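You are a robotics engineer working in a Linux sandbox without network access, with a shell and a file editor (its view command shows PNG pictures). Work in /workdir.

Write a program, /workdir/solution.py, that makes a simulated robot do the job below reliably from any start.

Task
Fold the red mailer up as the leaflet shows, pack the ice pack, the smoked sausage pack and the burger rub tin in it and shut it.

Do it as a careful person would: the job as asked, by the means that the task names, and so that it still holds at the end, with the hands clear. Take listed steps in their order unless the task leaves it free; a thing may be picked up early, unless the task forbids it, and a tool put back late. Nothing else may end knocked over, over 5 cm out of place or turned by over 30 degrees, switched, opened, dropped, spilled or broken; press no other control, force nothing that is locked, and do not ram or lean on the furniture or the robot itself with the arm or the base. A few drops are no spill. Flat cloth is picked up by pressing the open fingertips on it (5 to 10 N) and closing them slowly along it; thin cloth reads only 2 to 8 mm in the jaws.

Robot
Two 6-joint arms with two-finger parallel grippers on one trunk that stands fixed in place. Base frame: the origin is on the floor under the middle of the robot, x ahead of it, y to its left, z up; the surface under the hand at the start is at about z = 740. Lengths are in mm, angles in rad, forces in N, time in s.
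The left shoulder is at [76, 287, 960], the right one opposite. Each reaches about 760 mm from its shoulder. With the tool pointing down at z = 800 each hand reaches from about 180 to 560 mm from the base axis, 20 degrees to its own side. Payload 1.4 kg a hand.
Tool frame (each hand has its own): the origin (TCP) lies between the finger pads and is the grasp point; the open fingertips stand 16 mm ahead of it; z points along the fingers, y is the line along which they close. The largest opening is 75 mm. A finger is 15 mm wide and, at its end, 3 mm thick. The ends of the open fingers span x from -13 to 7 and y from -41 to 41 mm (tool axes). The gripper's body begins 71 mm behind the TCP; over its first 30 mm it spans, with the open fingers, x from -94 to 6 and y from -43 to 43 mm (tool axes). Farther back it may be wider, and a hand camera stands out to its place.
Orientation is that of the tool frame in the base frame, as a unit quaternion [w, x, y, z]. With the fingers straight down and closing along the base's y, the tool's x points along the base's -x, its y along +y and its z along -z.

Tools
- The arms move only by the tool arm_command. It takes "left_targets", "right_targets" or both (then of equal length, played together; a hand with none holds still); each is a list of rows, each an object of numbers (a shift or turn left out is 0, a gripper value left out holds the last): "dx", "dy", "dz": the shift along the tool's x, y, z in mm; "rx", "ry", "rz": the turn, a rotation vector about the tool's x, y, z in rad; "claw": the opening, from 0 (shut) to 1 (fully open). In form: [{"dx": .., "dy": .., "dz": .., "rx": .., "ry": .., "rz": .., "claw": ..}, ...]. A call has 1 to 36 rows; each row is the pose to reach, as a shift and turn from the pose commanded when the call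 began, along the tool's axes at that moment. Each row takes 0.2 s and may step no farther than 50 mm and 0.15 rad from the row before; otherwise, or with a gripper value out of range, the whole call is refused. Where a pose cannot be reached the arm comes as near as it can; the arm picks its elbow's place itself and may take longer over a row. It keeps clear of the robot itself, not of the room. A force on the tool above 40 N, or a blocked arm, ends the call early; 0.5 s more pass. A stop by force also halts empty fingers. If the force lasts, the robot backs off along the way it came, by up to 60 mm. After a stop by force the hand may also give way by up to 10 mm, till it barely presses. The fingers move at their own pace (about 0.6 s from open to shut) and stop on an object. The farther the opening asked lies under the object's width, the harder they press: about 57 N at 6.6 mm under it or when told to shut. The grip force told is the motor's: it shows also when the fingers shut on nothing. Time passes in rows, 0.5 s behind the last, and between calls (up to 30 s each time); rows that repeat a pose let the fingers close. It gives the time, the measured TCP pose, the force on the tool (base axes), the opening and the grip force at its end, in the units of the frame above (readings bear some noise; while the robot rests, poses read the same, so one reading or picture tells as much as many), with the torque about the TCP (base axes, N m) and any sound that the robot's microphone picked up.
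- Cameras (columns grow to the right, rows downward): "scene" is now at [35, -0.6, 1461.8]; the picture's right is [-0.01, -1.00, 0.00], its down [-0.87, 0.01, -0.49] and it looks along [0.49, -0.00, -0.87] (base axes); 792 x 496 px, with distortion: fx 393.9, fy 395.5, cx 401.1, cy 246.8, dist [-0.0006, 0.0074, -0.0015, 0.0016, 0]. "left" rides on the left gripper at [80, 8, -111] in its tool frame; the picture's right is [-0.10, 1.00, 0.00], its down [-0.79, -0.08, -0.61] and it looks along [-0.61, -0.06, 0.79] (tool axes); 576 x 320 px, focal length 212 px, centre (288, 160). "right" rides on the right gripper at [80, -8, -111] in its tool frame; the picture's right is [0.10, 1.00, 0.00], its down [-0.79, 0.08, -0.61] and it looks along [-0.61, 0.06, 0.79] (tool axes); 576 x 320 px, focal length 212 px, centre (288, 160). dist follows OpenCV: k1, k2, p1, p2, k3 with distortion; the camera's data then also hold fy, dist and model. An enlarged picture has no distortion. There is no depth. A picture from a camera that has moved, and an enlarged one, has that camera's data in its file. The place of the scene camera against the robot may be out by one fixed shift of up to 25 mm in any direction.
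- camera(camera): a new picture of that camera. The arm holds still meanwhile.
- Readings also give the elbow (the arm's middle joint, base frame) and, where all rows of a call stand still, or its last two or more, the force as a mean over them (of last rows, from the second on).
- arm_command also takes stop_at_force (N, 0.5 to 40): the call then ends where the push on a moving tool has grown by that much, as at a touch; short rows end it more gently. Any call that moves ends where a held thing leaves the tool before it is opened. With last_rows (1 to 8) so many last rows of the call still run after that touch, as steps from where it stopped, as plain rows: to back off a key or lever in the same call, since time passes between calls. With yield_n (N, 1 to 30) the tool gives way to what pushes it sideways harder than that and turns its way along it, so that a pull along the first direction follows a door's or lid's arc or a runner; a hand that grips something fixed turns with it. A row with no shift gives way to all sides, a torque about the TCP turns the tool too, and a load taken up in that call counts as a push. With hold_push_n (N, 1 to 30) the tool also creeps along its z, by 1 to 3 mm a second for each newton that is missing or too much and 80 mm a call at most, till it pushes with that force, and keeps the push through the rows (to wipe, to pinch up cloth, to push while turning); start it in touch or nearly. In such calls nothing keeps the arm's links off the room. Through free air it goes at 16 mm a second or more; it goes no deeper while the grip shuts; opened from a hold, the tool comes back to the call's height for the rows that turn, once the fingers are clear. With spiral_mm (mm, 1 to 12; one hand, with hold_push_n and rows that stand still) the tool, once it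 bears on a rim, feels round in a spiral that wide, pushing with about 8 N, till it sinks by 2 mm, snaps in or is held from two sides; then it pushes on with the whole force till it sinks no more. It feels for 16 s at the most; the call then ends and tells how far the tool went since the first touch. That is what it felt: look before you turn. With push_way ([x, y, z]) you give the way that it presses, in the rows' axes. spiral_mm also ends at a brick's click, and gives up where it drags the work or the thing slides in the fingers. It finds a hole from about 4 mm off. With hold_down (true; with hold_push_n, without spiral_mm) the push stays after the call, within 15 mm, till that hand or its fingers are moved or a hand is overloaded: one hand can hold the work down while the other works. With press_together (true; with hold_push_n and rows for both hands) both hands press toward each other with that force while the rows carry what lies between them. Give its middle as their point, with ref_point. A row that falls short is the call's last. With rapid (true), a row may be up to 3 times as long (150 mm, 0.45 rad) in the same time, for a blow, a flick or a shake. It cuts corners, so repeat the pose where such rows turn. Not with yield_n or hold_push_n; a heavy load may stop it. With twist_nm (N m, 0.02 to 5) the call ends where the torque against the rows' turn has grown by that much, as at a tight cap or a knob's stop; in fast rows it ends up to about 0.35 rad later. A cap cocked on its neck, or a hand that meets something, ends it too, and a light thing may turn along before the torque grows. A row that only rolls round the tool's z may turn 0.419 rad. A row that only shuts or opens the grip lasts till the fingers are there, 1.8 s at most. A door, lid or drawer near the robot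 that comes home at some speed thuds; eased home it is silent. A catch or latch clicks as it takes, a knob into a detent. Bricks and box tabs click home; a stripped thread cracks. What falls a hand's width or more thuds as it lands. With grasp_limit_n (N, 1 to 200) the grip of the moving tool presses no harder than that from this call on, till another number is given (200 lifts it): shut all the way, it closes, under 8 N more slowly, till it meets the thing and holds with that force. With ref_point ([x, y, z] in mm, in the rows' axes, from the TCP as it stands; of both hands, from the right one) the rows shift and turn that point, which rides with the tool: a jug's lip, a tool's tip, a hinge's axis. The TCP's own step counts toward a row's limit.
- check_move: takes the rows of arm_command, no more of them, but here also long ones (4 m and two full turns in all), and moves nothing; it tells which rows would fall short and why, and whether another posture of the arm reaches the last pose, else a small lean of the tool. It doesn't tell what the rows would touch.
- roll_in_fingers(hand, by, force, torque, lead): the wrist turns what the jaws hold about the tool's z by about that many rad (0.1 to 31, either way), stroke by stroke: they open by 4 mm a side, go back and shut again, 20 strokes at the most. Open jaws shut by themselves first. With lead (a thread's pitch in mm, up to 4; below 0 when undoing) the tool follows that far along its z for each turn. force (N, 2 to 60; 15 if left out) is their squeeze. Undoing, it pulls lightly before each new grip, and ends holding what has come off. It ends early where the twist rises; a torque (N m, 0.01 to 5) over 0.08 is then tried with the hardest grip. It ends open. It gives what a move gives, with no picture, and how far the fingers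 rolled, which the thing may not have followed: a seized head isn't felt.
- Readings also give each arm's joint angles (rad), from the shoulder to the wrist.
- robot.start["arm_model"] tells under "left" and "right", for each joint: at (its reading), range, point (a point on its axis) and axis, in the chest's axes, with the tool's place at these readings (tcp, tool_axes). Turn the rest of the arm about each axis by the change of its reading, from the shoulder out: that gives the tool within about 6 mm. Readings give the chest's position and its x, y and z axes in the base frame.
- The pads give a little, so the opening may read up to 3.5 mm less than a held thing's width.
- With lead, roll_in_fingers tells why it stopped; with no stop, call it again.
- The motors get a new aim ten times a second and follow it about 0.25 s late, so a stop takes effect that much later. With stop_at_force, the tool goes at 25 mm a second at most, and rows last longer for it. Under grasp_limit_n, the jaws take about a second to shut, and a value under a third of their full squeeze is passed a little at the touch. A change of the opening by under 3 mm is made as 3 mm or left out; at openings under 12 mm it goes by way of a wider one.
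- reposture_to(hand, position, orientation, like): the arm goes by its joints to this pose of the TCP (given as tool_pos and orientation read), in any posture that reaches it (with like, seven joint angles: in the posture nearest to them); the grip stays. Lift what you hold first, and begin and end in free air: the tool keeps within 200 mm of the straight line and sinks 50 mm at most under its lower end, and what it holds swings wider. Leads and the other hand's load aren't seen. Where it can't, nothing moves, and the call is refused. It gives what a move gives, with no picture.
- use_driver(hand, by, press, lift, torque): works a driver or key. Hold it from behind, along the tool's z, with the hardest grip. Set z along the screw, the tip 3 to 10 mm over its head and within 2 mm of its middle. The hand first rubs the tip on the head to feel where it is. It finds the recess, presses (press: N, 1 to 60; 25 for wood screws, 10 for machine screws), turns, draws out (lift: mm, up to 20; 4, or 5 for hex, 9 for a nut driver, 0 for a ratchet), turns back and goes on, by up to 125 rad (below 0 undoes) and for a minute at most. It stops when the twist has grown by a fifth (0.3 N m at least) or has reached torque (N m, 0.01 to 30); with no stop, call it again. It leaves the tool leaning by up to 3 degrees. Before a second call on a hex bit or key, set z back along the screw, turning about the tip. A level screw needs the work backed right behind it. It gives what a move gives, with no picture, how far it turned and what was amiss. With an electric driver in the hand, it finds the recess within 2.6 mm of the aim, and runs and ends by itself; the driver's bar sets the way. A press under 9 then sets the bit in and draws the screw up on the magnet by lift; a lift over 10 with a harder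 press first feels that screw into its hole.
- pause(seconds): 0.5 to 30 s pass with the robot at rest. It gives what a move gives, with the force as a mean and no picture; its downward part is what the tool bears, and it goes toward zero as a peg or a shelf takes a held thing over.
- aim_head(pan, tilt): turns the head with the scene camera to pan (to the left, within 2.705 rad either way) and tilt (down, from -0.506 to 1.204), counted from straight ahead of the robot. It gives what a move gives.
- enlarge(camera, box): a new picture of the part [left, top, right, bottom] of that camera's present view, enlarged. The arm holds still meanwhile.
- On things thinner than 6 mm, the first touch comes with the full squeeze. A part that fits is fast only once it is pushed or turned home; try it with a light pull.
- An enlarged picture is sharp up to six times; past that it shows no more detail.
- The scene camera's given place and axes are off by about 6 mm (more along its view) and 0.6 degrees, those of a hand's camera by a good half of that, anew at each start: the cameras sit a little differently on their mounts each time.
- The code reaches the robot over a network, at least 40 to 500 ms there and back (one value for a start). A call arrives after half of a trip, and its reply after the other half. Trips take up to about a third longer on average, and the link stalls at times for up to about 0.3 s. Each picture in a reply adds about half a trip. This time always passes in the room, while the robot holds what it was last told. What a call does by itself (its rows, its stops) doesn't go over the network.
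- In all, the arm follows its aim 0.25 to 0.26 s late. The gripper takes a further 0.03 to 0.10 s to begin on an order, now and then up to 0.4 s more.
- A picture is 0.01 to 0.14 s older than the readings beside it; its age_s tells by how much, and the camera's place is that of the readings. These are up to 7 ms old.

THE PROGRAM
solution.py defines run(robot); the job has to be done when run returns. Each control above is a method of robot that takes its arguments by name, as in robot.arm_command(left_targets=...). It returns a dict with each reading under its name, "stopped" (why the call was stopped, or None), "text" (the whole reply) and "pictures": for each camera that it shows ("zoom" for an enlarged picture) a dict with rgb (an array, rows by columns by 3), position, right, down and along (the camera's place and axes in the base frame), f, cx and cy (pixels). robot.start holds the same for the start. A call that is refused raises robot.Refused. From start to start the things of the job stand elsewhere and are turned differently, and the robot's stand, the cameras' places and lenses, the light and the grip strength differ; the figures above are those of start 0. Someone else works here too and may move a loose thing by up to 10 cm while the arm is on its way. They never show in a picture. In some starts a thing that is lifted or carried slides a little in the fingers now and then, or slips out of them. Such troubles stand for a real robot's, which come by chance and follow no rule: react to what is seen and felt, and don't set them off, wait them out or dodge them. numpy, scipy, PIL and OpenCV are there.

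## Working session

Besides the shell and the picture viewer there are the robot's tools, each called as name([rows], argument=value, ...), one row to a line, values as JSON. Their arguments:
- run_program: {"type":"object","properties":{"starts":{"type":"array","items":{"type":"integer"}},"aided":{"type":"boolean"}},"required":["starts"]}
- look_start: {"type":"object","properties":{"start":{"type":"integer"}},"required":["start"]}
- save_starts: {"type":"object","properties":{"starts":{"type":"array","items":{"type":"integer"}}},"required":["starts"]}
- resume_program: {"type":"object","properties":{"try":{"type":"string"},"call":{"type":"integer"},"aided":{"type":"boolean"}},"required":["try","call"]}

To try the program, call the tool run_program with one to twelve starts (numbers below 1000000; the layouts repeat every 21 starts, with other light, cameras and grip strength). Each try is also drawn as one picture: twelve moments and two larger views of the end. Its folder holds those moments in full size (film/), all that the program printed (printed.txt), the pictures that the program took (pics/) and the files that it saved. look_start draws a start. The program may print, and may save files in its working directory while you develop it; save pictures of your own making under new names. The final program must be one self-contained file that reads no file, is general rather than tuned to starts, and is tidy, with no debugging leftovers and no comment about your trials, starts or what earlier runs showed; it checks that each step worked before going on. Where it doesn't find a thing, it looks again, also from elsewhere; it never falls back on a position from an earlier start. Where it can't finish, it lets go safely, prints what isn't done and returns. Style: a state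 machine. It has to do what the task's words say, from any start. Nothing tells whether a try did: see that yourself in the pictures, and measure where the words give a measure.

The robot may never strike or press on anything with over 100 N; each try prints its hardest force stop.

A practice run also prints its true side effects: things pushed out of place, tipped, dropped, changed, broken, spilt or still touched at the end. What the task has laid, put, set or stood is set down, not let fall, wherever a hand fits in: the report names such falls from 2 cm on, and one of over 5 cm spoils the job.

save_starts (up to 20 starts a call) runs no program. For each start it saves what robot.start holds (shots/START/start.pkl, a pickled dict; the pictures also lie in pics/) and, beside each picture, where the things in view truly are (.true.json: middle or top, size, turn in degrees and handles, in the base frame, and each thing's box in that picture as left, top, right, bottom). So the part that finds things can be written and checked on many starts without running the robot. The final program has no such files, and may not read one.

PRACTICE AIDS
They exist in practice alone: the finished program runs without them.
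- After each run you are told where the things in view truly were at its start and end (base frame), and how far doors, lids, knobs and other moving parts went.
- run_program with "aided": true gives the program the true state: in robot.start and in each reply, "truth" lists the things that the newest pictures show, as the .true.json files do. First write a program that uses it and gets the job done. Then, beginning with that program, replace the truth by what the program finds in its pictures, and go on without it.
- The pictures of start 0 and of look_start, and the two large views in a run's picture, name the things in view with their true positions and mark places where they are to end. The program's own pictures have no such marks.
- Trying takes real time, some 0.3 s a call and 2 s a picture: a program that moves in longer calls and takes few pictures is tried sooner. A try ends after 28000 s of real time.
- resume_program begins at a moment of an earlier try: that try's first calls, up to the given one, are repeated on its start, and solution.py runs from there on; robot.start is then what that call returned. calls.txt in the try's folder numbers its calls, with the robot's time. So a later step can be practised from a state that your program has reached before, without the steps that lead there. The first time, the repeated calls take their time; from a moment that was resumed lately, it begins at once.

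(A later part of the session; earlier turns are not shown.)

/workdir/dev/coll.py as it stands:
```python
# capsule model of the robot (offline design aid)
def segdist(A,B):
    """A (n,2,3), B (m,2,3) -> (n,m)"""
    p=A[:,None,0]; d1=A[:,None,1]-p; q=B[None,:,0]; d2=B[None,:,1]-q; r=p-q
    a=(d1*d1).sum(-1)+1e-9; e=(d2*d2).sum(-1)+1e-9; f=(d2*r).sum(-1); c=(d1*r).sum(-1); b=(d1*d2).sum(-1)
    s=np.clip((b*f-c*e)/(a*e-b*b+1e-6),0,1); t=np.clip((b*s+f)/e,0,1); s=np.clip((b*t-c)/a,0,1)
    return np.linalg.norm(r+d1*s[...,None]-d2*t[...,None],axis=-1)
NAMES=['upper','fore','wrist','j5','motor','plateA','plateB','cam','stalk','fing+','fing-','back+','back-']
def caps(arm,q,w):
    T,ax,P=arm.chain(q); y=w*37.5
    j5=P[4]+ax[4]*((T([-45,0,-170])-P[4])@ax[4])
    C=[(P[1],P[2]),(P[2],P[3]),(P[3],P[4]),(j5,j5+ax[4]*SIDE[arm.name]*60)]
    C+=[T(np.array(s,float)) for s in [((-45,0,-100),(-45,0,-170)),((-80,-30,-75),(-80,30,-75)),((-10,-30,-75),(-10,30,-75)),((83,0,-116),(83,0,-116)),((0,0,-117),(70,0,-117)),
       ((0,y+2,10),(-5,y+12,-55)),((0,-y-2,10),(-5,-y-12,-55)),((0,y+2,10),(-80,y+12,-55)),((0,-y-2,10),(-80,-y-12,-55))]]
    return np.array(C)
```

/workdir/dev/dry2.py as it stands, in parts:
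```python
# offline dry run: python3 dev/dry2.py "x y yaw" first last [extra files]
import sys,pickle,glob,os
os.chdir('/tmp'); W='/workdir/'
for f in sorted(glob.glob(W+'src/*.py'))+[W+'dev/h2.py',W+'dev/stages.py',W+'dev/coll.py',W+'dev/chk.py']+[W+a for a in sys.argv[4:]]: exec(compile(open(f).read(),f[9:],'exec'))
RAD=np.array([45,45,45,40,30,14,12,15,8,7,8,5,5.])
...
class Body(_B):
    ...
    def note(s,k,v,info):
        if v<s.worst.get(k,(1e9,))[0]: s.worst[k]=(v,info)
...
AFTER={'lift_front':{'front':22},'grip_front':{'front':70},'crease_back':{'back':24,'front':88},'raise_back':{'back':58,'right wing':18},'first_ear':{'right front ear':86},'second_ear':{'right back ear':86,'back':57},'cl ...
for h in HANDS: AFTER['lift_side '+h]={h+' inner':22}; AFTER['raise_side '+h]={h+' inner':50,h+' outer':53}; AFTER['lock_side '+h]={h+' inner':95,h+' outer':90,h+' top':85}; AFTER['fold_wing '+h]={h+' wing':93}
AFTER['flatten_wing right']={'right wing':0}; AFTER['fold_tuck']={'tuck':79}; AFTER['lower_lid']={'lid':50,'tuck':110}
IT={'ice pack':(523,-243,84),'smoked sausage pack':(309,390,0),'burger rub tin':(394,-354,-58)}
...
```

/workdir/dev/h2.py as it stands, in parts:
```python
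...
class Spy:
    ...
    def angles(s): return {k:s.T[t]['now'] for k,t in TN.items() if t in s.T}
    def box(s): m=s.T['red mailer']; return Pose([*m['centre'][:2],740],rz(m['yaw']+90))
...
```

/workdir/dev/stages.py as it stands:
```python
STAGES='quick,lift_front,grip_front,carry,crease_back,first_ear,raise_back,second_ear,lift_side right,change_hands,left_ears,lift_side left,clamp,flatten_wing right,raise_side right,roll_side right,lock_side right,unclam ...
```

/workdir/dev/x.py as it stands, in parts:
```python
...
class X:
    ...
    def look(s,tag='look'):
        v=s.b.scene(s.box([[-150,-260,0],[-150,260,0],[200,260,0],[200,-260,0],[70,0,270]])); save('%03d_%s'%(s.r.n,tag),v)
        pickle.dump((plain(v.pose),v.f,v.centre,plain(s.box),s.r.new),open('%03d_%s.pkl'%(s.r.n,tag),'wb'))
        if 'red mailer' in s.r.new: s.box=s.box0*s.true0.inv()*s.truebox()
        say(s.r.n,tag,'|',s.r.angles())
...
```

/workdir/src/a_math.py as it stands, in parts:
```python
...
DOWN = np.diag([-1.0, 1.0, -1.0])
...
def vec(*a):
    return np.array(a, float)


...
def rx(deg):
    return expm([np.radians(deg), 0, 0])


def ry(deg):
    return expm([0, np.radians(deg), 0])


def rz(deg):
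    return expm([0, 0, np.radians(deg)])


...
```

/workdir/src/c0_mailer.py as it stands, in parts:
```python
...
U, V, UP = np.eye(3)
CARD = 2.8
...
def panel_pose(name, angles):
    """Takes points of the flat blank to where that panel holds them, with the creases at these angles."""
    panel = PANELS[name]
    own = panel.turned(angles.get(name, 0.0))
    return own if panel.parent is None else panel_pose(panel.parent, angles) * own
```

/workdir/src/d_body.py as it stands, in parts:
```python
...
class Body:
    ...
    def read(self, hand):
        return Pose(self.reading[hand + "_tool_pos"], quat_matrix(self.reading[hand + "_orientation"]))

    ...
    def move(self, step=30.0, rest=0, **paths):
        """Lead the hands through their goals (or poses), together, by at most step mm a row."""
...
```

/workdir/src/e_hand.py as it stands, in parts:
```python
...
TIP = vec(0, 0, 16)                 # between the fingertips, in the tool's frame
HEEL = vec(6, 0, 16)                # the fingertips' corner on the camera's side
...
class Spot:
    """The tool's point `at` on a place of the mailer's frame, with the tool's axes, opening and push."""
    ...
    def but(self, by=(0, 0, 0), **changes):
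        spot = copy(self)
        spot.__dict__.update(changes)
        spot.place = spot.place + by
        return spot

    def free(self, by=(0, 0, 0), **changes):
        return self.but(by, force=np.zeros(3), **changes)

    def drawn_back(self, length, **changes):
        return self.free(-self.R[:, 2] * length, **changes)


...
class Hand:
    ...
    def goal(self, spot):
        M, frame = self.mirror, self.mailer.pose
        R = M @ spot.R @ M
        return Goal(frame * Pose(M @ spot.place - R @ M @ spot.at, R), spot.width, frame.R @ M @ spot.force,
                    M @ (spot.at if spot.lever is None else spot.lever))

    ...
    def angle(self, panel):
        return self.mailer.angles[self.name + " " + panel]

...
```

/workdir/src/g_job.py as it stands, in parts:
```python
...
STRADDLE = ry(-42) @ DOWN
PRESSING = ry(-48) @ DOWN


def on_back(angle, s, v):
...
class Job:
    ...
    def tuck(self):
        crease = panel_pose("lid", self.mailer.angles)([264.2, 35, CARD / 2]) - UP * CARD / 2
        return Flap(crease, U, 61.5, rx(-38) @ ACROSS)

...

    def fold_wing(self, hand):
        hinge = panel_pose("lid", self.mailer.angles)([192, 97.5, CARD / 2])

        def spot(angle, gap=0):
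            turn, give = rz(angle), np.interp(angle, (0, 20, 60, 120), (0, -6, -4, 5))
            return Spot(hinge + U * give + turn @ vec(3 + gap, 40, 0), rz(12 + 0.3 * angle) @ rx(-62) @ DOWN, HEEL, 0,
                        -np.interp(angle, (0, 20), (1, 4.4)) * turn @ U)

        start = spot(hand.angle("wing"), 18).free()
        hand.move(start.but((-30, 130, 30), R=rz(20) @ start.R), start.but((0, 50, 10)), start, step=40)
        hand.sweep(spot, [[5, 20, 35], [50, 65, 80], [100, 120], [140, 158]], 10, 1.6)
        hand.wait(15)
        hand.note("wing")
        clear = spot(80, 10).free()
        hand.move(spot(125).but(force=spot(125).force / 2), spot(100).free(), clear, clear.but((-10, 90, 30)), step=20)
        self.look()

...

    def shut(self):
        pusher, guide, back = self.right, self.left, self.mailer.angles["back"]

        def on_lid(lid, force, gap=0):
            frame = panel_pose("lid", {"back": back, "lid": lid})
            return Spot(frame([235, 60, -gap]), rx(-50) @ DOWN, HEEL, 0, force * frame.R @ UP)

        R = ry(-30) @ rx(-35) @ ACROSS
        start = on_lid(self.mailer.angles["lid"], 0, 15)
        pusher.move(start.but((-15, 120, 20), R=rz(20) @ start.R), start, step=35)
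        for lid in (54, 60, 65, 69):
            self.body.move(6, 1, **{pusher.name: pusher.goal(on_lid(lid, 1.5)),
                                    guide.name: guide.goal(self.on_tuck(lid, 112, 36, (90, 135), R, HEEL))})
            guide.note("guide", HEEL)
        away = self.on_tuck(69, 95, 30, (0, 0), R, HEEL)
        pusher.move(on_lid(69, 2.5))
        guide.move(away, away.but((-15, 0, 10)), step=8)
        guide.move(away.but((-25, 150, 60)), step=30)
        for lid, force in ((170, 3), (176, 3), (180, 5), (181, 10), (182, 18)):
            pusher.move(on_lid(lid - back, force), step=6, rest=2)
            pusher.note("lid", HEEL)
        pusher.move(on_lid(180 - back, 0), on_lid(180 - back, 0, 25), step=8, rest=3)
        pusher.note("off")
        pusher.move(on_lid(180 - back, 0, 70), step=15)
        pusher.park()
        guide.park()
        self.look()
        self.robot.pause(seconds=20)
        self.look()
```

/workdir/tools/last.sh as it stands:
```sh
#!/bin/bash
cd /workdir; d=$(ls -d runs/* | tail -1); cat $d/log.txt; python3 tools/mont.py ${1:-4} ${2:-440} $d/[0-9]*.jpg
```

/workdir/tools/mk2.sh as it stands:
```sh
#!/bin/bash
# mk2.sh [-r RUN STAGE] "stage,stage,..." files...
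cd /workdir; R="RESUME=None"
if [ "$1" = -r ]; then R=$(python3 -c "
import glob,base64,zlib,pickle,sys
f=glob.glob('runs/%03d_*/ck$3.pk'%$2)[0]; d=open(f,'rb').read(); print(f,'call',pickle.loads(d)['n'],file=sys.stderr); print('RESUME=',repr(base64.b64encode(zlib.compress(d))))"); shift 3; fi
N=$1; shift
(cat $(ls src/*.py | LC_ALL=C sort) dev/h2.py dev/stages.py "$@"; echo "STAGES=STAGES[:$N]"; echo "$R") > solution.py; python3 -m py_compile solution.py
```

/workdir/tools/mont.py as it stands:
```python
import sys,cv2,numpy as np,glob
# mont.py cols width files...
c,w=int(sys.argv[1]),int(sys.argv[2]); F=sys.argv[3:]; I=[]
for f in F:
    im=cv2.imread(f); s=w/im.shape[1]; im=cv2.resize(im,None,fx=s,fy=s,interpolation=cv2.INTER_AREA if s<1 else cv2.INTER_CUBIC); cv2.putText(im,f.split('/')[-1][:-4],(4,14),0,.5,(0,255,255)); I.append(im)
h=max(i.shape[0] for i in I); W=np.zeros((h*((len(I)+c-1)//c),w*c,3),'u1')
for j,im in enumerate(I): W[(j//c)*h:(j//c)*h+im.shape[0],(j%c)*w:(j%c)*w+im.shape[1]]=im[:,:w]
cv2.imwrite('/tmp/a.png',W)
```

resume_program(try="runs/051_start5", call=584, aided=true)

```text
start 5: the program ran to its end; ended at 900 s after 110 calls; force stops 0; side effects: none; picture: runs/052_start5/film.png
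truly, at the start (base frame, mm): red mailer middle [392.0, 21.0, 741.0], turned -81.0 degrees; ice pack middle [523.0, -243.0, 749.0], turned 84.0 degrees; red mailer inside top [396.0, 22.0, 743.0], turned -81.0 degrees; smoked sausage pack middle [309.0, 390.0, 749.0], turned 0.0 degrees; burger rub tin middle [394.0, -354.0, 749.0], turned -58.0 degrees; red mailer right front ear middle [317.0, -128.0, 741.0], turned to -0.0 degrees (shut 90.0, open 0.0); red mailer right wall top middle [422.0, -156.0, 741.0], turned to 0.0 degrees (shut 90.0, open 0.0); red mailer right inner wall middle [428.0, -192.0, 741.0], turned to 0.0 degrees (shut 90.0, open 0.0); red mailer right outer wall middle [416.0, -119.0, 741.0], turned to 0.0 degrees (shut 90.0, open 0.0); red mailer left front ear middle [272.0, 138.0, 741.0], turned to -0.0 degrees (shut 90.0, open 0.0); red mailer left outer wall middle [369.0, 162.0, 741.0], turned to 0.0 degrees (shut 90.0, open 0.0); red mailer left wall top middle [363.0, 199.0, 741.0], turned to 0.0 degrees (shut 90.0, open 0.0); red mailer right back ear middle [513.0, -96.0, 741.0], turned to 0.0 degrees (shut 90.0, open 0.0); red mailer front wall middle [293.0, 5.0, 741.0], turned to 0.0 degrees (shut 90.0, open 0.0); red mailer left inner wall middle [357.0, 235.0, 741.0], turned to 0.0 degrees (shut 90.0, open 0.0); red mailer left back ear middle [468.0, 171.0, 741.0], turned to 0.0 degrees (shut 90.0, open 0.0)
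truly, at the end (base frame, mm): red mailer middle [314.0, 7.0, 741.0], turned -105.0 degrees; ice pack middle [328.0, 2.0, 752.0], turned 84.0 degrees; red mailer inside top [317.0, 6.0, 743.0], turned -105.0 degrees; smoked sausage pack middle [332.0, 2.0, 770.0], turned -93.0 degrees; burger rub tin middle [336.0, 2.0, 788.0], turned 90.0 degrees; red mailer right lid wing middle [328.0, -118.0, 875.0], turned to 40.6 degrees (shut 90.0, open 0.0); red mailer right wall top middle [287.0, -95.0, 810.0], turned to 79.0 degrees (shut 90.0, open 0.0); red mailer right outer wall middle [286.0, -98.0, 776.0], turned to 89.7 degrees (shut 90.0, open 0.0); red mailer left lid wing middle [388.0, 108.0, 875.0], turned to 39.5 degrees (shut 90.0, open 0.0); red mailer right inner wall middle [288.0, -91.0, 777.0], turned to 100.3 degrees (shut 90.0, open 0.0); red mailer left wall top middle [340.0, 109.0, 810.0], turned to 79.1 degrees (shut 90.0, open 0.0); red mailer left front ear middle [305.0, 118.0, 774.0], turned to 89.6 degrees (shut 90.0, open 0.0); red mailer left outer wall middle [341.0, 112.0, 776.0], turned to 89.7 degrees (shut 90.0, open 0.0)
truly, parts that move: red mailer right front ear turns from 90 (shut) to 0 (open) degrees: -0 at the start, -0 to -0 on the way, -0 at the end; red mailer right wall top turns from 90 (shut) to 0 (open) degrees: 0 at the start, 0 to 79.2 on the way, 79 at the end; red mailer right inner wall turns from 90 (shut) to 0 (open) degrees: 0 at the start, 0 to 100.3 on the way, 100.3 at the end; red mailer right outer wall turns from 90 (shut) to 0 (open) degrees: 0 at the start, 0 to 89.7 on the way, 89.7 at the end; red mailer left front ear turns from 90 (shut) to 0 (open) degrees: -0 at the start, -0 to 89.6 on the way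, 89.6 at the end; red mailer left outer wall turns from 90 (shut) to 0 (open) degrees: 0 at the start, 0 to 89.7 on the way, 89.7 at the end; red mailer left wall top turns from 90 (shut) to 0 (open) degrees: 0 at the start, 0 to 79.3 on the way, 79.1 at the end; red mailer right back ear turns from 90 (shut) to 0 (open) degrees: 0 at the start, 0 to 0 on the way, 0 at the end
```

```bash
cd /workdir; tools/last.sh 4 400
```

```text
588 r sweep 35 lag -7.3 f 4.4 at 37,128,125 err -6,-4,-1 F 5,2,0 w0/0 | lid=7 Rwing=25
590 r sweep 80 lag 8.0 f 3.2 at 38,114,128 err 10,6,1 F 5,7,-3 w0/1 | Rwing=39
592 r sweep 120 lag 3.0 f 5.0 at 58,95,133 err 20,15,6 F -3,6,0 w0/0 | lid=2 Rwing=56 @384,14,742,9 t0 ice@385,12,752,100 t0 smo@380,9,770,-83 t0 bur@384,8,788,100 t0
594 r sweep 158 lag -13.6 f 6.0 at 80,86,138 err 24,24,11 F -2,6,1 w0/0 | back=88 lid=-4 Rwing=74 @386,16,741,10 t0
596 r wing at 83,91,138 err 24,24,12 F -0,5,-0 w0/0 | smo@382,12,770,-82 t0
599 look back=91 lid=2 Rwing=41
== fold_wing ck 26 call 599 t 756.4
== release ck 27 call 609 t 768.5
617 r holds at -69,44,52 err -2,0,-1 F -3,-2,17 w3/56 | @385,14,741,9 t0
== hold_front ck 28 call 617 t 780.4
621 l sweep 35 lag -8.2 f 4.4 at 29,129,127 err -8,-3,1 F 3,2,-1 w0/43 | lid=8 Lwing=36 smo@379,10,770,-83 t0
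623 l sweep 80 lag 6.0 f 3.2 at 35,111,134 err 12,4,8 F 4,4,2 w0/43 | lid=10 Lwing=42
625 l sweep 120 lag -1.2 f 5.0 at 55,92,139 err 23,12,12 F -1,6,-1 w0/43 | lid=6 Lwing=54 @386,12,742,8 t0
627 l sweep 158 lag -15.4 f 4.6 at 75,84,140 err 26,22,13 F -2,8,4 w0/43 | lid=0 Lwing=72 @390,9,741,7 t0 ice@390,7,752,97 t0 smo@384,5,770,-85 t0 bur@388,3,788,97 t0
629 l wing at 78,89,140 err 25,23,13 F -1,7,1 w0/43 | 
632 look lid=2 Lwing=40 @388,9,741,8 t0
== fold_wing ck 29 call 632 t 802.1
== release ck 30 call 642 t 814.9
646 l lower at 16,37,199 err 3,2,0 F -0,1,2 w0/43 | tuck=89
648 l lower at -0,37,180 err 1,2,-5 F 0,0,1 w0/43 | lid=8 tuck=104
650 l lower at -22,45,153 err -8,10,-18 F 0,1,1 w0/44 | lid=0 tuck=87
652 l lower at -35,48,139 err -6,13,-15 F 0,0,1 w0/43 | 
654 l lower at -42,48,125 err -2,13,-10 F 0,0,0 w0/43 | 
656 l lower at -46,46,109 err 3,11,-7 F 0,-0,0 w0/43 | 
657 look 
== lower_lid ck 31 call 657 t 833.2
661 l guide at -42,43,109 err 8,8,-0 F -1,1,0 w0/44 | lid=5 @331,2,741,-8 t0 ice@344,-1,752,90 t0 smo@346,-1,770,-88 t0 bur@351,0,788,95 t0
663 l guide at -41,41,101 err 13,6,4 F 1,0,1 w0/43 | @327,3,741,-10 t0 ice@340,-1,752,89 t0 smo@343,0,770,-89 t0 bur@348,0,788,94 t0
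665 l guide at -42,39,93 err 14,4,7 F 0,1,0 w0/44 | @324,3,741,-11 t0 ice@337,0,752,88 t0 smo@340,0,770,-90 t0 bur@345,0,788,93 t0
667 l guide at -42,37,86 err 15,2,9 F 0,0,2 w0/44 | lid=3 @322,3,741,-12 t0
675 r lid at -31,66,80 err 2,6,-9 F 1,1,0 w0/43 | @317,4,741,-13 t0 ice@331,0,752,86 t0 smo@334,1,770,-92 t0 bur@339,0,788,91 t0
677 r lid at -30,65,69 err 4,5,-9 F 1,0,1 w0/43 | 
679 r lid at -32,69,56 err 3,9,-16 F 1,1,2 w0/43 | 
681 r lid at -35,80,36 err -0,20,-33 F 4,0,-1 w0/43 | 
683 r lid at -43,98,4 err -8,38,-64 F -2,-0,0 w0/43 | lid=1
685 r off at -29,63,92 err 0,3,-4 F 1,-0,-1 w0/44 | @314,7,741,-15 t0 ice@328,2,752,84 t0 bur@336,2,788,90 t0
692 look 
694 look 
== shut ck 32 call 694 t 899.7
```

```bash
cd /workdir
python3 - <<'E'
s=open('src/g_job.py').read()
a=s.index('    def fold_wing(self, hand):'); b=s.index('    def shut(self):')
s=s[:a]+'''    def together(self, *spots, step=20, rest=0, **options):
        """Both hands go through the same spots, mirrored."""
        paths = {hand.name: [hand.goal(spot) for spot in spots] for hand in (self.left, self.right)}
        return self.body.move(step, rest, **paths, **options)

    def wing(self, lid, fold):
        return panel_pose("left wing", {"back": self.mailer.angles["back"], "lid": lid, "left wing": fold})

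    def fold_wings(self):
        """Each hand takes a wing by its faces and turns it in; the two twists cancel."""
        def held(fold, width=0):
            frame = self.wing(self.mailer.angles["lid"], fold)
            return Spot(frame([222, 126, CARD / 2]), frame.R @ WING_GRIP, HEEL, width, -UP * 1.5)

        start = held((self.left.angle("wing") + self.right.angle("wing")) / 2, 50).free()
        self.together(start.drawn_back(55), step=45)
        self.together(start, step=15)
        self.together(start.but(width=0), rest=6, grasp_limit_n=40)
        self.left.note("wing held", HEEL), self.right.note("wing held", HEEL)
        self.together(*map(held, (20, 40, 60, 78, 94)), step=12, rest=15)
        self.left.note("wing bent", HEEL), self.right.note("wing bent", HEEL)
        self.together(held(75), held(56).free(), step=12)
        self.together(held(56, 30).free(), rest=2)
        self.together(held(56, 30).drawn_back(55), step=20)
        self.look()

    def lower_lid(self):
        """Both hands press the wings in from outside, and take the lid down till the wings are in the box."""
        def pressing(lid, fold, push, turn=0.0, gap=0):
            frame = self.wing(lid, fold)
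            return Spot(frame([228, 135.5, -gap]), rz(8) @ rx(-55) @ DOWN, TIP, 0,
                        frame.R @ vec(0, turn, push) - UP * min(push, 1.5))

        lid, fold = self.mailer.angles["lid"], min(self.left.angle("wing"), self.right.angle("wing"))
        start = pressing(lid, fold, 0, gap=14)
        self.together(start.but((0, 50, 25)), start, step=35)
        self.together(pressing(lid, fold, 0), pressing(lid, 75, 2), pressing(lid, 90, 3.6), pressing(lid, 100, 4.2), step=10, rest=1)
        self.left.note("squeezed"), self.right.note("squeezed")
        for lid in (10, 20, 30, 40, 48, 54):
            self.together(pressing(lid, 100, 4.2, -np.interp(lid, (0, 10, 50), (0, 0.8, 0.3))), step=8, rest=1)
            self.left.note("lower"), self.right.note("lower")
        self.together(pressing(lid, 100, 4.2), rest=12)
        clear = pressing(lid, 90, 0, gap=12)
        self.together(pressing(lid, 92, 2), clear, step=10)
        self.together(clear.but((0, 90, 40)), step=30)
        self.look()

'''+s[b:]
s=s.replace('PRESSING = ry(-48) @ DOWN\n','PRESSING = ry(-48) @ DOWN\nWING_GRIP = rz(45) @ np.array([[0, 0, -1], [-1, 0, 0], [0, 1, 0]], float)\n')
open('src/g_job.py','w').write(s)
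s=open('dev/stages.py').read()
s=s.replace('fold_wing right,release left,hold_front right,fold_wing left,release right,lower_lid','release left,fold_wings,lower_lid')
open('dev/stages.py','w').write(s)
s=open('dev/dry2.py').read()
s=s.replace("AFTER['lower_lid']={'lid':50,'tuck':110}","AFTER['lower_lid']={'lid':50}; AFTER['fold_wings']={'left wing':55,'right wing':55}")
open('dev/dry2.py','w').write(s)
E
python3 -c "
exec(open('src/a_math.py').read())
R=rz(45) @ np.array([[0, 0, -1], [-1, 0, 0], [0, 1, 0]], float); print(R, np.linalg.det(R))"
WATCH=tuck python3 dev/dry2.py "383 13 8,375 0 0,395 -10 -8" 25 29
```

```text
[[ 0.70710678  0.         -0.70710678]
 [-0.70710678  0.         -0.70710678]
 [ 0.          1.          0.        ]] 1.0
box 383 13 8
   end joint=8(l4)
25 release left 36
   l wing held joint=-4(r4)!!
   l wing bent arms=16(j5/j5)!! joint=-114(l6)!!
   look joint=-105(l6)!!
26 fold_wings 71
   l squeezed joint=-52(l6)!!
27 lower_lid 70
   l guide tuck=-30(lfin-)!!
   l guide tuck=-30(lfin+)!!
   l guide tuck=-27(lfin+)!!
   l guide tuck=-25(lfin+)!!
   r lid joint=14(l3) tuck=-19(lfin+)!!
   r lid tuck=2(rplate)
   r lid tuck=0(rplate)!!
   r lid tuck=-1(rplate)!!
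   r lid tuck=-1(rplate)!!
   r off tuck=-1(rplate)!!
   look joint=7(r4) tuck=-3(rfin+)!!
28 shut 126
box 375 0 0
   end joint=8(l4)
25 release left 36
   l wing held joint=-1(r4)!!
   l wing bent arms=13(j5/j5)!! joint=-104(r6)!!
   look joint=-95(r6)!!
26 fold_wings 70
   l squeezed joint=-44(l6)!!
27 lower_lid 70
   l guide tuck=-30(lfin-)!!
   l guide tuck=-30(lfin+)!!
   l guide tuck=-27(lfin+)!!
   l guide tuck=-25(lfin+)!!
   r lid joint=16(l3) tuck=-19(lfin+)!!
   r lid tuck=2(rplate)
   r lid tuck=0(rplate)!!
   r lid tuck=-1(rplate)!!
   r lid tuck=-1(rplate)!!
   r off tuck=-1(rplate)!!
   look joint=7(r4) tuck=-3(rfin+)!!
28 shut 127
box 395 -10 -8
   end joint=8(l4)
25 release left 38
   l wing held joint=-5(l4)!!
   l wing bent arms=19(j5/j5)!! joint=-113(r6)!!
   look joint=-103(r6)!!
26 fold_wings 71
   l squeezed joint=-52(r6)!!
27 lower_lid 70
   l guide tuck=-30(lfin-)!!
   l guide tuck=-30(lfin+)!!
   l guide tuck=-27(lfin+)!!
   l guide tuck=-25(lfin+)!!
   r lid tuck=-19(lfin+)!!
   r lid tuck=2(rplate)
   r lid tuck=0(rplate)!!
   r lid tuck=-1(rplate)!!
   r lid tuck=-1(rplate)!!
   r off tuck=-1(rplate)!!
   look joint=7(r4) tuck=-3(rfin+)!!
28 shut 128
```

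```bash
cd /workdir; python3 - <<'E'
s=open('src/g_job.py').read()
s=s.replace('WING_GRIP = rz(45) @ np.array([[0, 0, -1], [-1, 0, 0], [0, 1, 0]], float)','WING_GRIP = rz(60) @ np.array([[0, 0, -1], [1, 0, 0], [0, -1, 0]], float)')
s=s.replace('frame([222, 126, CARD / 2]), frame.R @ WING_GRIP','frame([202, 135, CARD / 2]), frame.R @ WING_GRIP')
s=s.replace('(20, 40, 60, 78, 94)','(20, 40, 60, 74, 86)').replace('held(75), held(56).free()','held(70), held(52).free()').replace('held(56, 30)','held(52, 30)')
open('src/g_job.py','w').write(s)
s=open('dev/dry2.py').read()
s=s.replace("AFTER['fold_tuck']={'tuck':79}","AFTER['fold_tuck']={'tuck':74}").replace("'left wing':55,'right wing':55","'left wing':50,'right wing':50")
open('dev/dry2.py','w').write(s)
E
WATCH=tuck python3 dev/dry2.py "383 13 8,375 0 0,395 -10 -8" 26 28
```

```text
box 383 13 8
   l wing held joint=8(r4)
   l wing bent tuck=-1(lfin-)!!
   look tuck=2(lfin-)
26 fold_wings 66
27 lower_lid 62
box 375 0 0
   l wing held joint=8(r4)
   l wing bent tuck=-1(lfin-)!!
   look tuck=2(lfin-)
26 fold_wings 66
27 lower_lid 62
box 395 -10 -8
   l wing held joint=6(l4)
   l wing bent tuck=-1(lfin-)!!
   look tuck=2(lfin-)
26 fold_wings 66
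27 lower_lid 62
```

```bash
cd /workdir; sed -i 's/frame(\[202, 135, CARD \/ 2\])/frame([194, 136, CARD \/ 2])/' src/g_job.py; WATCH=tuck python3 dev/dry2.py "383 13 8" 26 28; tools/mk2.sh -r 51 25 29
```

```text
box 383 13 8
   l wing held joint=8(r4)
   l wing bent tuck=-1(lfin-)!!
   look joint=16(l3) tuck=1(rfin+)
26 fold_wings 66
27 lower_lid 62runs/051_start5/ck25.pk call 584
```

resume_program(try="runs/051_start5", call=584, aided=true)

```text
start 5: the program ran to its end; ended at 817 s after 63 calls; force stops 0; side effects: order box front is still touched; order box lid is still touched; order box right dust is still touched; order box right side is still touched; order box left side is still touched; picture: runs/053_start5/film.png
truly, at the start (base frame, mm): red mailer middle [392.0, 21.0, 741.0], turned -81.0 degrees; ice pack middle [523.0, -243.0, 749.0], turned 84.0 degrees; red mailer inside top [396.0, 22.0, 743.0], turned -81.0 degrees; smoked sausage pack middle [309.0, 390.0, 749.0], turned 0.0 degrees; burger rub tin middle [394.0, -354.0, 749.0], turned -58.0 degrees; red mailer right front ear middle [317.0, -128.0, 741.0], turned to -0.0 degrees (shut 90.0, open 0.0); red mailer right wall top middle [422.0, -156.0, 741.0], turned to 0.0 degrees (shut 90.0, open 0.0); red mailer right inner wall middle [428.0, -192.0, 741.0], turned to 0.0 degrees (shut 90.0, open 0.0); red mailer right outer wall middle [416.0, -119.0, 741.0], turned to 0.0 degrees (shut 90.0, open 0.0); red mailer left front ear middle [272.0, 138.0, 741.0], turned to -0.0 degrees (shut 90.0, open 0.0); red mailer left outer wall middle [369.0, 162.0, 741.0], turned to 0.0 degrees (shut 90.0, open 0.0); red mailer left wall top middle [363.0, 199.0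, 741.0], turned to 0.0 degrees (shut 90.0, open 0.0); red mailer right back ear middle [513.0, -96.0, 741.0], turned to 0.0 degrees (shut 90.0, open 0.0); red mailer front wall middle [293.0, 5.0, 741.0], turned to 0.0 degrees (shut 90.0, open 0.0); red mailer left inner wall middle [357.0, 235.0, 741.0], turned to 0.0 degrees (shut 90.0, open 0.0); red mailer left back ear middle [468.0, 171.0, 741.0], turned to 0.0 degrees (shut 90.0, open 0.0)
truly, at the end (base frame, mm): red mailer middle [228.0, -76.0, 741.0], turned -90.0 degrees; ice pack middle [242.0, -66.0, 752.0], turned 90.0 degrees; red mailer inside top [232.0, -76.0, 743.0], turned -90.0 degrees; smoked sausage pack middle [244.0, -65.0, 770.0], turned -91.0 degrees; burger rub tin middle [247.0, -66.0, 788.0], turned 91.0 degrees; red mailer lid middle [282.0, -76.0, 874.0], turned to 8.5 degrees (shut 90.0, open 0.0); red mailer left wall top middle [228.0, 29.0, 810.0], turned to 79.1 degrees (shut 90.0, open 0.0); red mailer left lid wing middle [261.0, 36.0, 871.0], turned to 54.8 degrees (shut 90.0, open 0.0); red mailer left inner wall middle [228.0, 25.0, 777.0], turned to 100.1 degrees (shut 90.0, open 0.0); red mailer left outer wall middle [228.0, 32.0, 776.0], turned to 89.7 degrees (shut 90.0, open 0.0); red mailer back wall middle [294.0, -76.0, 776.0], turned to 91.1 degrees (shut 90.0, open 0.0); red mailer tuck flap middle [241.0, -76.0, 934.0], turned to 86.4 degrees (shut 90.0, open 0.0); red mailer right lid wing middle [264.0, -191.0, 872.0], turned to 46.3 degrees (shut 90.0, open 0.0); red mailer right wall top middle [228.0, -181.0, 810.0], turned to 79.1 degrees (shut 90.0, open 0.0); red mailer front wall middle [161.0, -76.0, 775.0], turned to 90.2 degrees (shut 90.0, open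 0.0); red mailer right inner wall middle [228.0, -178.0, 777.0], turned to 100.2 degrees (shut 90.0, open 0.0)
truly, parts that move: red mailer right front ear turns from 90 (shut) to 0 (open) degrees: -0 at the start, -0 to -0 on the way, -0 at the end; red mailer right wall top turns from 90 (shut) to 0 (open) degrees: 0 at the start, 0 to 79.2 on the way, 79.1 at the end; red mailer right inner wall turns from 90 (shut) to 0 (open) degrees: 0 at the start, 0 to 100.2 on the way, 100.2 at the end; red mailer right outer wall turns from 90 (shut) to 0 (open) degrees: 0 at the start, 0 to 89.7 on the way, 89.7 at the end; red mailer left front ear turns from 90 (shut) to 0 (open) degrees: -0 at the start, -0 to 89.6 on the way, 89.6 at the end; red mailer left outer wall turns from 90 (shut) to 0 (open) degrees: 0 at the start, 0 to 89.7 on the way, 89.7 at the end; red mailer left wall top turns from 90 (shut) to 0 (open) degrees: 0 at the start, 0 to 79.3 on the way, 79.1 at the end; red mailer right back ear turns from 90 (shut) to 0 (open) degrees: 0 at the start, 0 to 0 on the way, 0 at the end
```

```bash
cd /workdir; tools/last.sh 4 400
```

```text
== release ck 26 call 594 t 746.4
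600 l wing held at 69,137,128 err -0,1,-1 F -2,-1,1 w2/35 | lid=-2 Rwing=0
600 r wing held at 68,136,128 err -1,0,-1 F -0,1,-0 w2/34 | 
602 l wing bent at 29,100,129 err -1,0,-1 F 0,1,1 w2/35 | Lwing=86 Rwing=85 @384,9,741,6 t0 ice@384,7,752,97 t0 smo@379,6,770,-86 t0 bur@383,4,788,97 t0
602 r wing bent at 29,100,130 err -1,0,0 F -1,1,3 w2/35 | 
609 look Lwing=47 Rwing=47
== fold_wings ck 27 call 609 t 770.0
613 l squeezed at 37,95,160 err 5,3,-4 F 1,4,0 w0/43 | lid=5 @361,7,741,6 t0 ice@362,5,752,96 t0 smo@355,3,770,-86 t0 bur@359,2,788,96 t0
613 r squeezed at 35,95,158 err 2,3,-6 F 2,3,-1 w0/28 | 
615 l lower at 26,96,153 err 11,3,-3 F 3,3,0 w0/43 | @351,6,741,5 t0 ice@352,4,752,96 t0 smo@345,3,770,-86 t0 bur@349,1,788,97 t0
615 r lower at 23,95,151 err 7,3,-4 F 2,4,-1 w0/27 | 
617 l lower at 11,96,144 err 10,4,-1 F 5,4,1 w0/43 | @334,4,741,6 t0 ice@337,2,752,97 t0 smo@332,1,770,-85 t0 bur@336,-1,788,97 t0
617 r lower at 9,95,142 err 8,2,-4 F -3,4,-0 w0/27 | 
619 l lower at 0,96,134 err 11,4,1 F 1,5,1 w0/43 | @322,3,741,5 t0 ice@325,1,752,96 t0 smo@321,0,770,-86 t0 bur@325,-2,788,97 t0
619 r lower at -2,95,129 err 8,2,-3 F -4,2,1 w0/27 | 
621 l lower at -9,96,120 err 12,4,2 F 1,4,0 w0/43 | @310,1,741,5 t0 ice@316,-1,752,96 t0 smo@312,-2,770,-85 t0 bur@316,-4,788,97 t0
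621 r lower at -12,95,117 err 9,3,-1 F 1,4,0 w0/27 | 
623 l lower at -15,96,106 err 11,4,0 F 1,4,1 w0/43 | lid=3 @302,1,741,5 t0 ice@309,-1,752,96 t0 smo@305,-3,770,-85 t0 bur@309,-4,788,97 t0
623 r lower at -19,95,108 err 8,2,2 F -3,2,2 w0/28 | 
625 l lower at -18,96,97 err 11,4,1 F -0,5,1 w0/42 | @299,0,741,6 t0 ice@306,-2,752,96 t0 smo@302,-3,770,-85 t0
625 r lower at -20,95,98 err 9,2,2 F 2,4,2 w0/27 | 
632 look @291,-1,741,6 t0 ice@298,-3,752,97 t0 smo@295,-4,770,-85 t0 bur@299,-5,788,98 t0
== lower_lid ck 28 call 632 t 796.5
638 l guide at -42,51,105 err 9,16,-4 F 1,3,-0 w0/43 | lid=7 Lwing=91 @228,-76,741,0 t0 ice@242,-67,752,90 t0 smo@243,-65,770,-92 t0 bur@247,-66,788,91 t0
640 l guide at -42,44,99 err 12,9,2 F -0,2,2 w0/43 | Lwing=96 @228,-78,741,0 t0
642 l guide at -45,43,88 err 11,8,1 F -0,1,2 w0/43 | Lwing=94
644 l guide at -46,40,81 err 10,5,3 F -1,-1,1 w0/43 | 
['File "solution.py", line 1196, in shut', 'File "solution.py", line 672, in move', 'File "solution.py", line 496, in move'] <run_path>.OutOfReach: left hand would fall short: row 1, 2, 3, 4, 5 (row 1: the arm would meet the robot's body; short by 8.0 mm and 0.017 rad; another posture of the arm reaches the last pose)
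```

```bash
cd /workdir; python3 - <<'E'
s=open('src/g_job.py').read()
a=s.index('        def pressing(lid, fold, push, turn=0.0, gap=0):'); b=s.index('        self.together(pressing(lid, 100, 4.2), rest=12)')
s=s[:a]+'''        def pressing(lid, fold, push, down=0.0, gap=0):
            frame = self.wing(lid, fold)
            return Spot(frame([222, 148, -gap]), rz(8) @ rx(-55) @ DOWN, HEEL, 0, frame.R @ vec(0, 0, push) - UP * down)

        lid, fold = self.mailer.angles["lid"], min(self.left.angle("wing"), self.right.angle("wing"))
        start = pressing(lid, fold, 0, gap=14)
        self.together(start.but((-40, 50, 0), R=rz(-30) @ start.R), start.but((0, 40, 0)), step=35)
        self.left.note("near", HEEL)
        self.together(start)
        self.left.note("start", HEEL)
        for fold, push in ((50, 0), (62, 1), (74, 2), (86, 3), (94, 3.5), (100, 4)):
            self.together(pressing(lid, fold, push), step=10, rest=1)
            self.left.note("squeezed", HEEL), self.right.note("squeezed", HEEL)
        for lid, down in ((0, 1), (0, 2), (5, 2.5), (12, 2.5), (20, 2), (30, 2), (40, 2), (48, 1.5), (54, 1.5)):
            self.together(pressing(lid, 100, 4.2, down), step=8, rest=1)
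            self.left.note("lower", HEEL), self.right.note("lower", HEEL)
'''+s[b:]
open('src/g_job.py','w').write(s)
E
tools/mk2.sh -r 53 27 28
```

```text
runs/053_start5/ck27.pk call 609
```

resume_program(try="runs/053_start5", call=609, aided=true)

```text
start 5: the program ran to its end; ended at 771 s after 1 calls; force stops 0; side effects: none; picture: runs/054_start5/film.png
truly, at the start (base frame, mm): red mailer middle [392.0, 21.0, 741.0], turned -81.0 degrees; ice pack middle [523.0, -243.0, 749.0], turned 84.0 degrees; red mailer inside top [396.0, 22.0, 743.0], turned -81.0 degrees; smoked sausage pack middle [309.0, 390.0, 749.0], turned 0.0 degrees; burger rub tin middle [394.0, -354.0, 749.0], turned -58.0 degrees; red mailer right front ear middle [317.0, -128.0, 741.0], turned to -0.0 degrees (shut 90.0, open 0.0); red mailer right wall top middle [422.0, -156.0, 741.0], turned to 0.0 degrees (shut 90.0, open 0.0); red mailer right inner wall middle [428.0, -192.0, 741.0], turned to 0.0 degrees (shut 90.0, open 0.0); red mailer right outer wall middle [416.0, -119.0, 741.0], turned to 0.0 degrees (shut 90.0, open 0.0); red mailer left front ear middle [272.0, 138.0, 741.0], turned to -0.0 degrees (shut 90.0, open 0.0); red mailer left outer wall middle [369.0, 162.0, 741.0], turned to 0.0 degrees (shut 90.0, open 0.0); red mailer left wall top middle [363.0, 199.0, 741.0], turned to 0.0 degrees (shut 90.0, open 0.0); red mailer right back ear middle [513.0, -96.0, 741.0], turned to 0.0 degrees (shut 90.0, open 0.0); red mailer front wall middle [293.0, 5.0, 741.0], turned to 0.0 degrees (shut 90.0, open 0.0); red mailer left inner wall middle [357.0, 235.0, 741.0], turned to 0.0 degrees (shut 90.0, open 0.0); red mailer left back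 ear middle [468.0, 171.0, 741.0], turned to 0.0 degrees (shut 90.0, open 0.0)
truly, at the end (base frame, mm): red mailer middle [385.0, 9.0, 741.0], turned -84.0 degrees; ice pack middle [386.0, 8.0, 752.0], turned 97.0 degrees; smoked sausage pack middle [380.0, 6.0, 770.0], turned -86.0 degrees; burger rub tin middle [384.0, 4.0, 788.0], turned 97.0 degrees; red mailer right lid wing middle [447.0, -99.0, 876.0], turned to 46.6 degrees (shut 90.0, open 0.0); red mailer left lid wing middle [423.0, 129.0, 876.0], turned to 47.2 degrees (shut 90.0, open 0.0); red mailer left wall top middle [374.0, 114.0, 810.0], turned to 79.2 degrees (shut 90.0, open 0.0); red mailer right wall top middle [396.0, -95.0, 810.0], turned to 79.2 degrees (shut 90.0, open 0.0); red mailer left outer wall middle [374.0, 117.0, 776.0], turned to 89.7 degrees (shut 90.0, open 0.0); red mailer left inner wall middle [374.0, 110.0, 777.0], turned to 100.1 degrees (shut 90.0, open 0.0); red mailer right outer wall middle [396.0, -98.0, 776.0], turned to 89.7 degrees (shut 90.0, open 0.0); red mailer right inner wall middle [396.0, -91.0, 777.0], turned to 100.1 degrees (shut 90.0, open 0.0); red mailer left front ear middle [338.0, 110.0, 774.0], turned to 89.6 degrees (shut 90.0, open 0.0); red mailer tuck flap middle [425.0, 14.0, 942.0], turned to 86.4 degrees (shut 90.0, open 0.0); red mailer lid middle [454.0, 17.0, 874.0], turned to -0.7 degrees (shut 90.0, open 0.0); red mailer front wall middle [319.0, 2.0, 775.0], turned to 89.5 degrees (shut 90.0, open 0.0)
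truly, parts that move: red mailer right front ear turns from 90 (shut) to 0 (open) degrees: -0 at the start, -0 to -0 on the way, -0 at the end; red mailer right wall top turns from 90 (shut) to 0 (open) degrees: 0 at the start, 0 to 79.2 on the way, 79.2 at the end; red mailer right inner wall turns from 90 (shut) to 0 (open) degrees: 0 at the start, 0 to 100.1 on the way, 100.1 at the end; red mailer right outer wall turns from 90 (shut) to 0 (open) degrees: 0 at the start, 0 to 89.7 on the way, 89.7 at the end; red mailer left front ear turns from 90 (shut) to 0 (open) degrees: -0 at the start, -0 to 89.6 on the way, 89.6 at the end; red mailer left outer wall turns from 90 (shut) to 0 (open) degrees: 0 at the start, 0 to 89.7 on the way, 89.7 at the end; red mailer left wall top turns from 90 (shut) to 0 (open) degrees: 0 at the start, 0 to 79.3 on the way, 79.2 at the end; red mailer right back ear turns from 90 (shut) to 0 (open) degrees: 0 at the start, 0 to 0 on the way, 0 at the end
```

```bash
cd /workdir; tools/last.sh 4 400 | sed 's/ ice@.*//; s/ smo@.*//; s/ bur@.*//'
```

```text
['e "solution.py", line 1167, in lower_lid', 'le "solution.py", line 1136, in together', 'File "solution.py", line 496, in move'] <run_path>.OutOfReach: right hand would fall short: row 11, 12 (row 11: joint 4 at its end (1 is at the shoulder); short by 8.0 mm and 0.157 rad; another posture of the arm reaches the last pose)[ WARN:0@0.007] global loadsave.cpp:275 findDecoder imread_('runs/054_start5/[0-9]*.jpg'): can't open/read file: check file path/integrity
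Traceback (most recent call last):
  File "/workdir/tools/mont.py", line 5, in <module>
    im=cv2.imread(f); s=w/im.shape[1]; im=cv2.resize(im,None,fx=s,fy=s,interpolation=cv2.INTER_AREA if s<1 else cv2.INTER_CUBIC); cv2.putText(im,f.split('/')[-1][:-4],(4,14),0,.5,(0,255,255)); I.append(im)
                          ^^^^^^^^
AttributeError: 'NoneType' object has no attribute 'shape'
```

```bash
cd /workdir; sed -i 's/self.together(start.but((-40, 50, 0), R=rz(-30) @ start.R), start.but((0, 40, 0)), step=35)/self.together(start.but((-35, 50, 10), R=rz(5) @ rx(-45) @ DOWN), start.but((0, 40, 0)), step=35)/' src/g_job.py; WATCH=tuck,wing python3 dev/dry2.py "385 9 6" 26 28; tools/mk2.sh -r 53 27 28
```

```text
box 385 9 6
   l wing held joint=8(r4) Lwing=-22(lfin+)!! Rwing=-22(rfin+)!!
   l wing bent Lwing=-22(lfin+)!! Rwing=-22(rfin-)!! tuck=-1(lfin-)!!
   look tuck=1(rfin+)
26 fold_wings 66
   l squeezed Lwing=-1(ltip-)!! Rwing=-1(rtip+)!!
   l squeezed Lwing=-9(lfin-)!! Rwing=-9(rfin+)!!
   l squeezed Lwing=-16(lfin+)!! Rwing=-16(rfin-)!!
   l squeezed Lwing=-19(lfin+)!! Rwing=-19(rfin-)!!
   l squeezed Lwing=-17(lfin+)!! Rwing=-17(rfin-)!!
   l squeezed Lwing=-17(lfin+)!! Rwing=-17(rfin-)!!
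   l lower Lwing=-17(lfin+)!! Rwing=-17(rfin-)!!
   l lower Lwing=-17(lfin+)!! Rwing=-17(rfin-)!!
   l lower Lwing=-18(lfin+)!! Rwing=-18(rfin-)!!
   l lower Lwing=-19(lfin+)!! Rwing=-19(rfin-)!!
   l lower Lwing=-17(lfin+)!! Rwing=-17(rfin+)!!
   l lower Lwing=-13(lfin-)!! Rwing=-13(rfin+)!!
   l lower Lwing=-10(lfin-)!! Rwing=-10(rfin+)!!
   l lower Lwing=-5(lfin-)!! Rwing=-5(rfin+)!!
   l lower Lwing=-3(lfin-)!! Rwing=-3(rfin+)!!
   look Lwing=-3(lfin-)!! Rwing=-3(rfin+)!!
27 lower_lid 78runs/053_start5/ck27.pk call 609
```

resume_program(try="runs/053_start5", call=609, aided=true)

```text
start 5: the program ran to its end; ended at 812 s after 41 calls; force stops 0; side effects: none; picture: runs/055_start5/film.png
truly, at the start (base frame, mm): red mailer middle [392.0, 21.0, 741.0], turned -81.0 degrees; ice pack middle [523.0, -243.0, 749.0], turned 84.0 degrees; red mailer inside top [396.0, 22.0, 743.0], turned -81.0 degrees; smoked sausage pack middle [309.0, 390.0, 749.0], turned 0.0 degrees; burger rub tin middle [394.0, -354.0, 749.0], turned -58.0 degrees; red mailer right front ear middle [317.0, -128.0, 741.0], turned to -0.0 degrees (shut 90.0, open 0.0); red mailer right wall top middle [422.0, -156.0, 741.0], turned to 0.0 degrees (shut 90.0, open 0.0); red mailer right inner wall middle [428.0, -192.0, 741.0], turned to 0.0 degrees (shut 90.0, open 0.0); red mailer right outer wall middle [416.0, -119.0, 741.0], turned to 0.0 degrees (shut 90.0, open 0.0); red mailer left front ear middle [272.0, 138.0, 741.0], turned to -0.0 degrees (shut 90.0, open 0.0); red mailer left outer wall middle [369.0, 162.0, 741.0], turned to 0.0 degrees (shut 90.0, open 0.0); red mailer left wall top middle [363.0, 199.0, 741.0], turned to 0.0 degrees (shut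 90.0, open 0.0); red mailer right back ear middle [513.0, -96.0, 741.0], turned to 0.0 degrees (shut 90.0, open 0.0); red mailer front wall middle [293.0, 5.0, 741.0], turned to 0.0 degrees (shut 90.0, open 0.0); red mailer left inner wall middle [357.0, 235.0, 741.0], turned to 0.0 degrees (shut 90.0, open 0.0); red mailer left back ear middle [468.0, 171.0, 741.0], turned to 0.0 degrees (shut 90.0, open 0.0)
truly, at the end (base frame, mm): red mailer middle [387.0, 10.0, 741.0], turned -84.0 degrees; ice pack middle [387.0, 8.0, 752.0], turned 96.0 degrees; smoked sausage pack middle [382.0, 6.0, 770.0], turned -86.0 degrees; burger rub tin middle [386.0, 4.0, 788.0], turned 96.0 degrees; red mailer right lid wing middle [445.0, -96.0, 876.0], turned to 58.2 degrees (shut 90.0, open 0.0); red mailer right wall top middle [397.0, -95.0, 810.0], turned to 79.1 degrees (shut 90.0, open 0.0); red mailer left wall top middle [376.0, 114.0, 810.0], turned to 79.2 degrees (shut 90.0, open 0.0); red mailer left lid wing middle [423.0, 125.0, 876.0], turned to 57.2 degrees (shut 90.0, open 0.0); red mailer right outer wall middle [398.0, -98.0, 776.0], turned to 89.7 degrees (shut 90.0, open 0.0); red mailer left front ear middle [340.0, 111.0, 774.0], turned to 89.6 degrees (shut 90.0, open 0.0); red mailer left outer wall middle [376.0, 118.0, 776.0], turned to 89.7 degrees (shut 90.0, open 0.0); red mailer right inner wall middle [397.0, -91.0, 777.0], turned to 100.2 degrees (shut 90.0, open 0.0); red mailer left inner wall middle [377.0, 111.0, 777.0], turned to 100.1 degrees (shut 90.0, open 0.0); red mailer lid middle [455.0, 16.0, 874.0], turned to -0.9 degrees (shut 90.0, open 0.0); red mailer tuck flap middle [427.0, 14.0, 942.0], turned to 86.3 degrees (shut 90.0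, open 0.0); red mailer front wall middle [320.0, 3.0, 775.0], turned to 89.6 degrees (shut 90.0, open 0.0)
truly, parts that move: red mailer right front ear turns from 90 (shut) to 0 (open) degrees: -0 at the start, -0 to -0 on the way, -0 at the end; red mailer right wall top turns from 90 (shut) to 0 (open) degrees: 0 at the start, 0 to 79.2 on the way, 79.1 at the end; red mailer right inner wall turns from 90 (shut) to 0 (open) degrees: 0 at the start, 0 to 100.2 on the way, 100.2 at the end; red mailer right outer wall turns from 90 (shut) to 0 (open) degrees: 0 at the start, 0 to 89.7 on the way, 89.7 at the end; red mailer left front ear turns from 90 (shut) to 0 (open) degrees: -0 at the start, -0 to 89.6 on the way, 89.6 at the end; red mailer left outer wall turns from 90 (shut) to 0 (open) degrees: 0 at the start, 0 to 89.7 on the way, 89.7 at the end; red mailer left wall top turns from 90 (shut) to 0 (open) degrees: 0 at the start, 0 to 79.2 on the way, 79.2 at the end; red mailer right back ear turns from 90 (shut) to 0 (open) degrees: 0 at the start, 0 to 0 on the way, 0 at the end
```

```bash
cd /workdir; tools/last.sh 4 400 | sed 's/ ice@.*//; s/ smo@.*//; s/ bur@.*//'
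```

```text
611 l near at 41,181,160 err -2,-2,2 F 2,1,0 w0/43 | 
613 l start at 42,143,156 err -1,0,-1 F -3,0,-0 w0/44 | 
615 l squeezed at 32,132,157 err 0,1,-1 F 2,-0,0 w0/44 | 
615 r squeezed at 31,134,156 err -1,3,-2 F 5,2,-1 w0/27 | 
617 l squeezed at 25,123,158 err -0,1,0 F 0,2,0 w0/43 | lid=3 Lwing=54 Rwing=53
617 r squeezed at 25,122,157 err -1,-1,-1 F 4,2,-0 w0/27 | 
619 l squeezed at 20,111,160 err -2,-2,2 F 2,2,0 w0/43 | back=91 Lwing=68 Rwing=64
619 r squeezed at 21,112,159 err -0,-1,0 F 3,1,-0 w0/28 | 
621 l squeezed at 19,101,160 err -1,-2,2 F 1,3,-1 w0/43 | lid=5 Lwing=84 Rwing=82
621 r squeezed at 19,100,159 err -0,-2,1 F 2,3,0 w0/27 | 
623 l squeezed at 18,92,161 err -1,-3,2 F 1,2,0 w0/43 | lid=0 Lwing=95 Rwing=95
623 r squeezed at 18,92,160 err -1,-4,2 F 1,2,-0 w0/27 | 
625 l squeezed at 20,87,162 err 0,-3,4 F -0,3,-0 w0/43 | lid=-3 Lwing=102 Rwing=102
625 r squeezed at 18,85,161 err -1,-5,3 F 0,2,-1 w0/28 | 
627 l lower at 18,87,159 err -0,-3,1 F -1,1,-0 w0/43 | Lwing=100
627 r lower at 18,85,156 err -1,-5,-2 F 1,2,-0 w0/27 | 
629 l lower at 18,88,155 err -0,-2,-2 F -1,3,0 w0/43 | 
629 r lower at 18,86,154 err -1,-4,-4 F 1,2,1 w0/27 | 
631 l lower at 10,88,147 err -1,-2,-6 F 2,2,-1 w0/43 | Lwing=98 Rwing=99
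631 r lower at 10,87,145 err -2,-3,-8 F 1,2,-1 w0/27 | 
633 l lower at 1,89,141 err -0,-1,-5 F 1,1,-1 w0/44 | 
633 r lower at 1,87,139 err -1,-3,-7 F 1,2,-1 w0/27 | 
635 l lower at -7,88,134 err 1,-2,-2 F 2,1,0 w0/43 | lid=0 Lwing=92 Rwing=94
635 r lower at -8,86,132 err 0,-4,-3 F 1,1,-0 w0/27 | 
637 l lower at -18,87,124 err 1,-3,2 F 2,2,0 w0/44 | Lwing=83 Rwing=84
637 r lower at -19,85,121 err -1,-5,-0 F 1,1,0 w0/27 | 
639 l lower at -26,87,109 err 0,-3,3 F -1,0,1 w0/43 | Lwing=70 Rwing=75
639 r lower at -26,85,109 err 0,-5,3 F -0,1,1 w0/27 | 
641 l lower at -30,86,96 err 1,-5,4 F 0,-0,2 w0/43 | Lwing=66 Rwing=68
641 r lower at -31,84,97 err -1,-6,4 F 1,2,3 w0/27 | 
643 l lower at -31,86,87 err 1,-4,5 F 1,0,0 w0/44 | back=89 Lwing=62 Rwing=65 @387,10,741,6 t0
643 r lower at -32,84,88 err 0,-7,6 F -0,1,0 w0/28 | 
650 look Lwing=57 Rwing=58
== lower_lid ck 28 call 650 t 810.8
```

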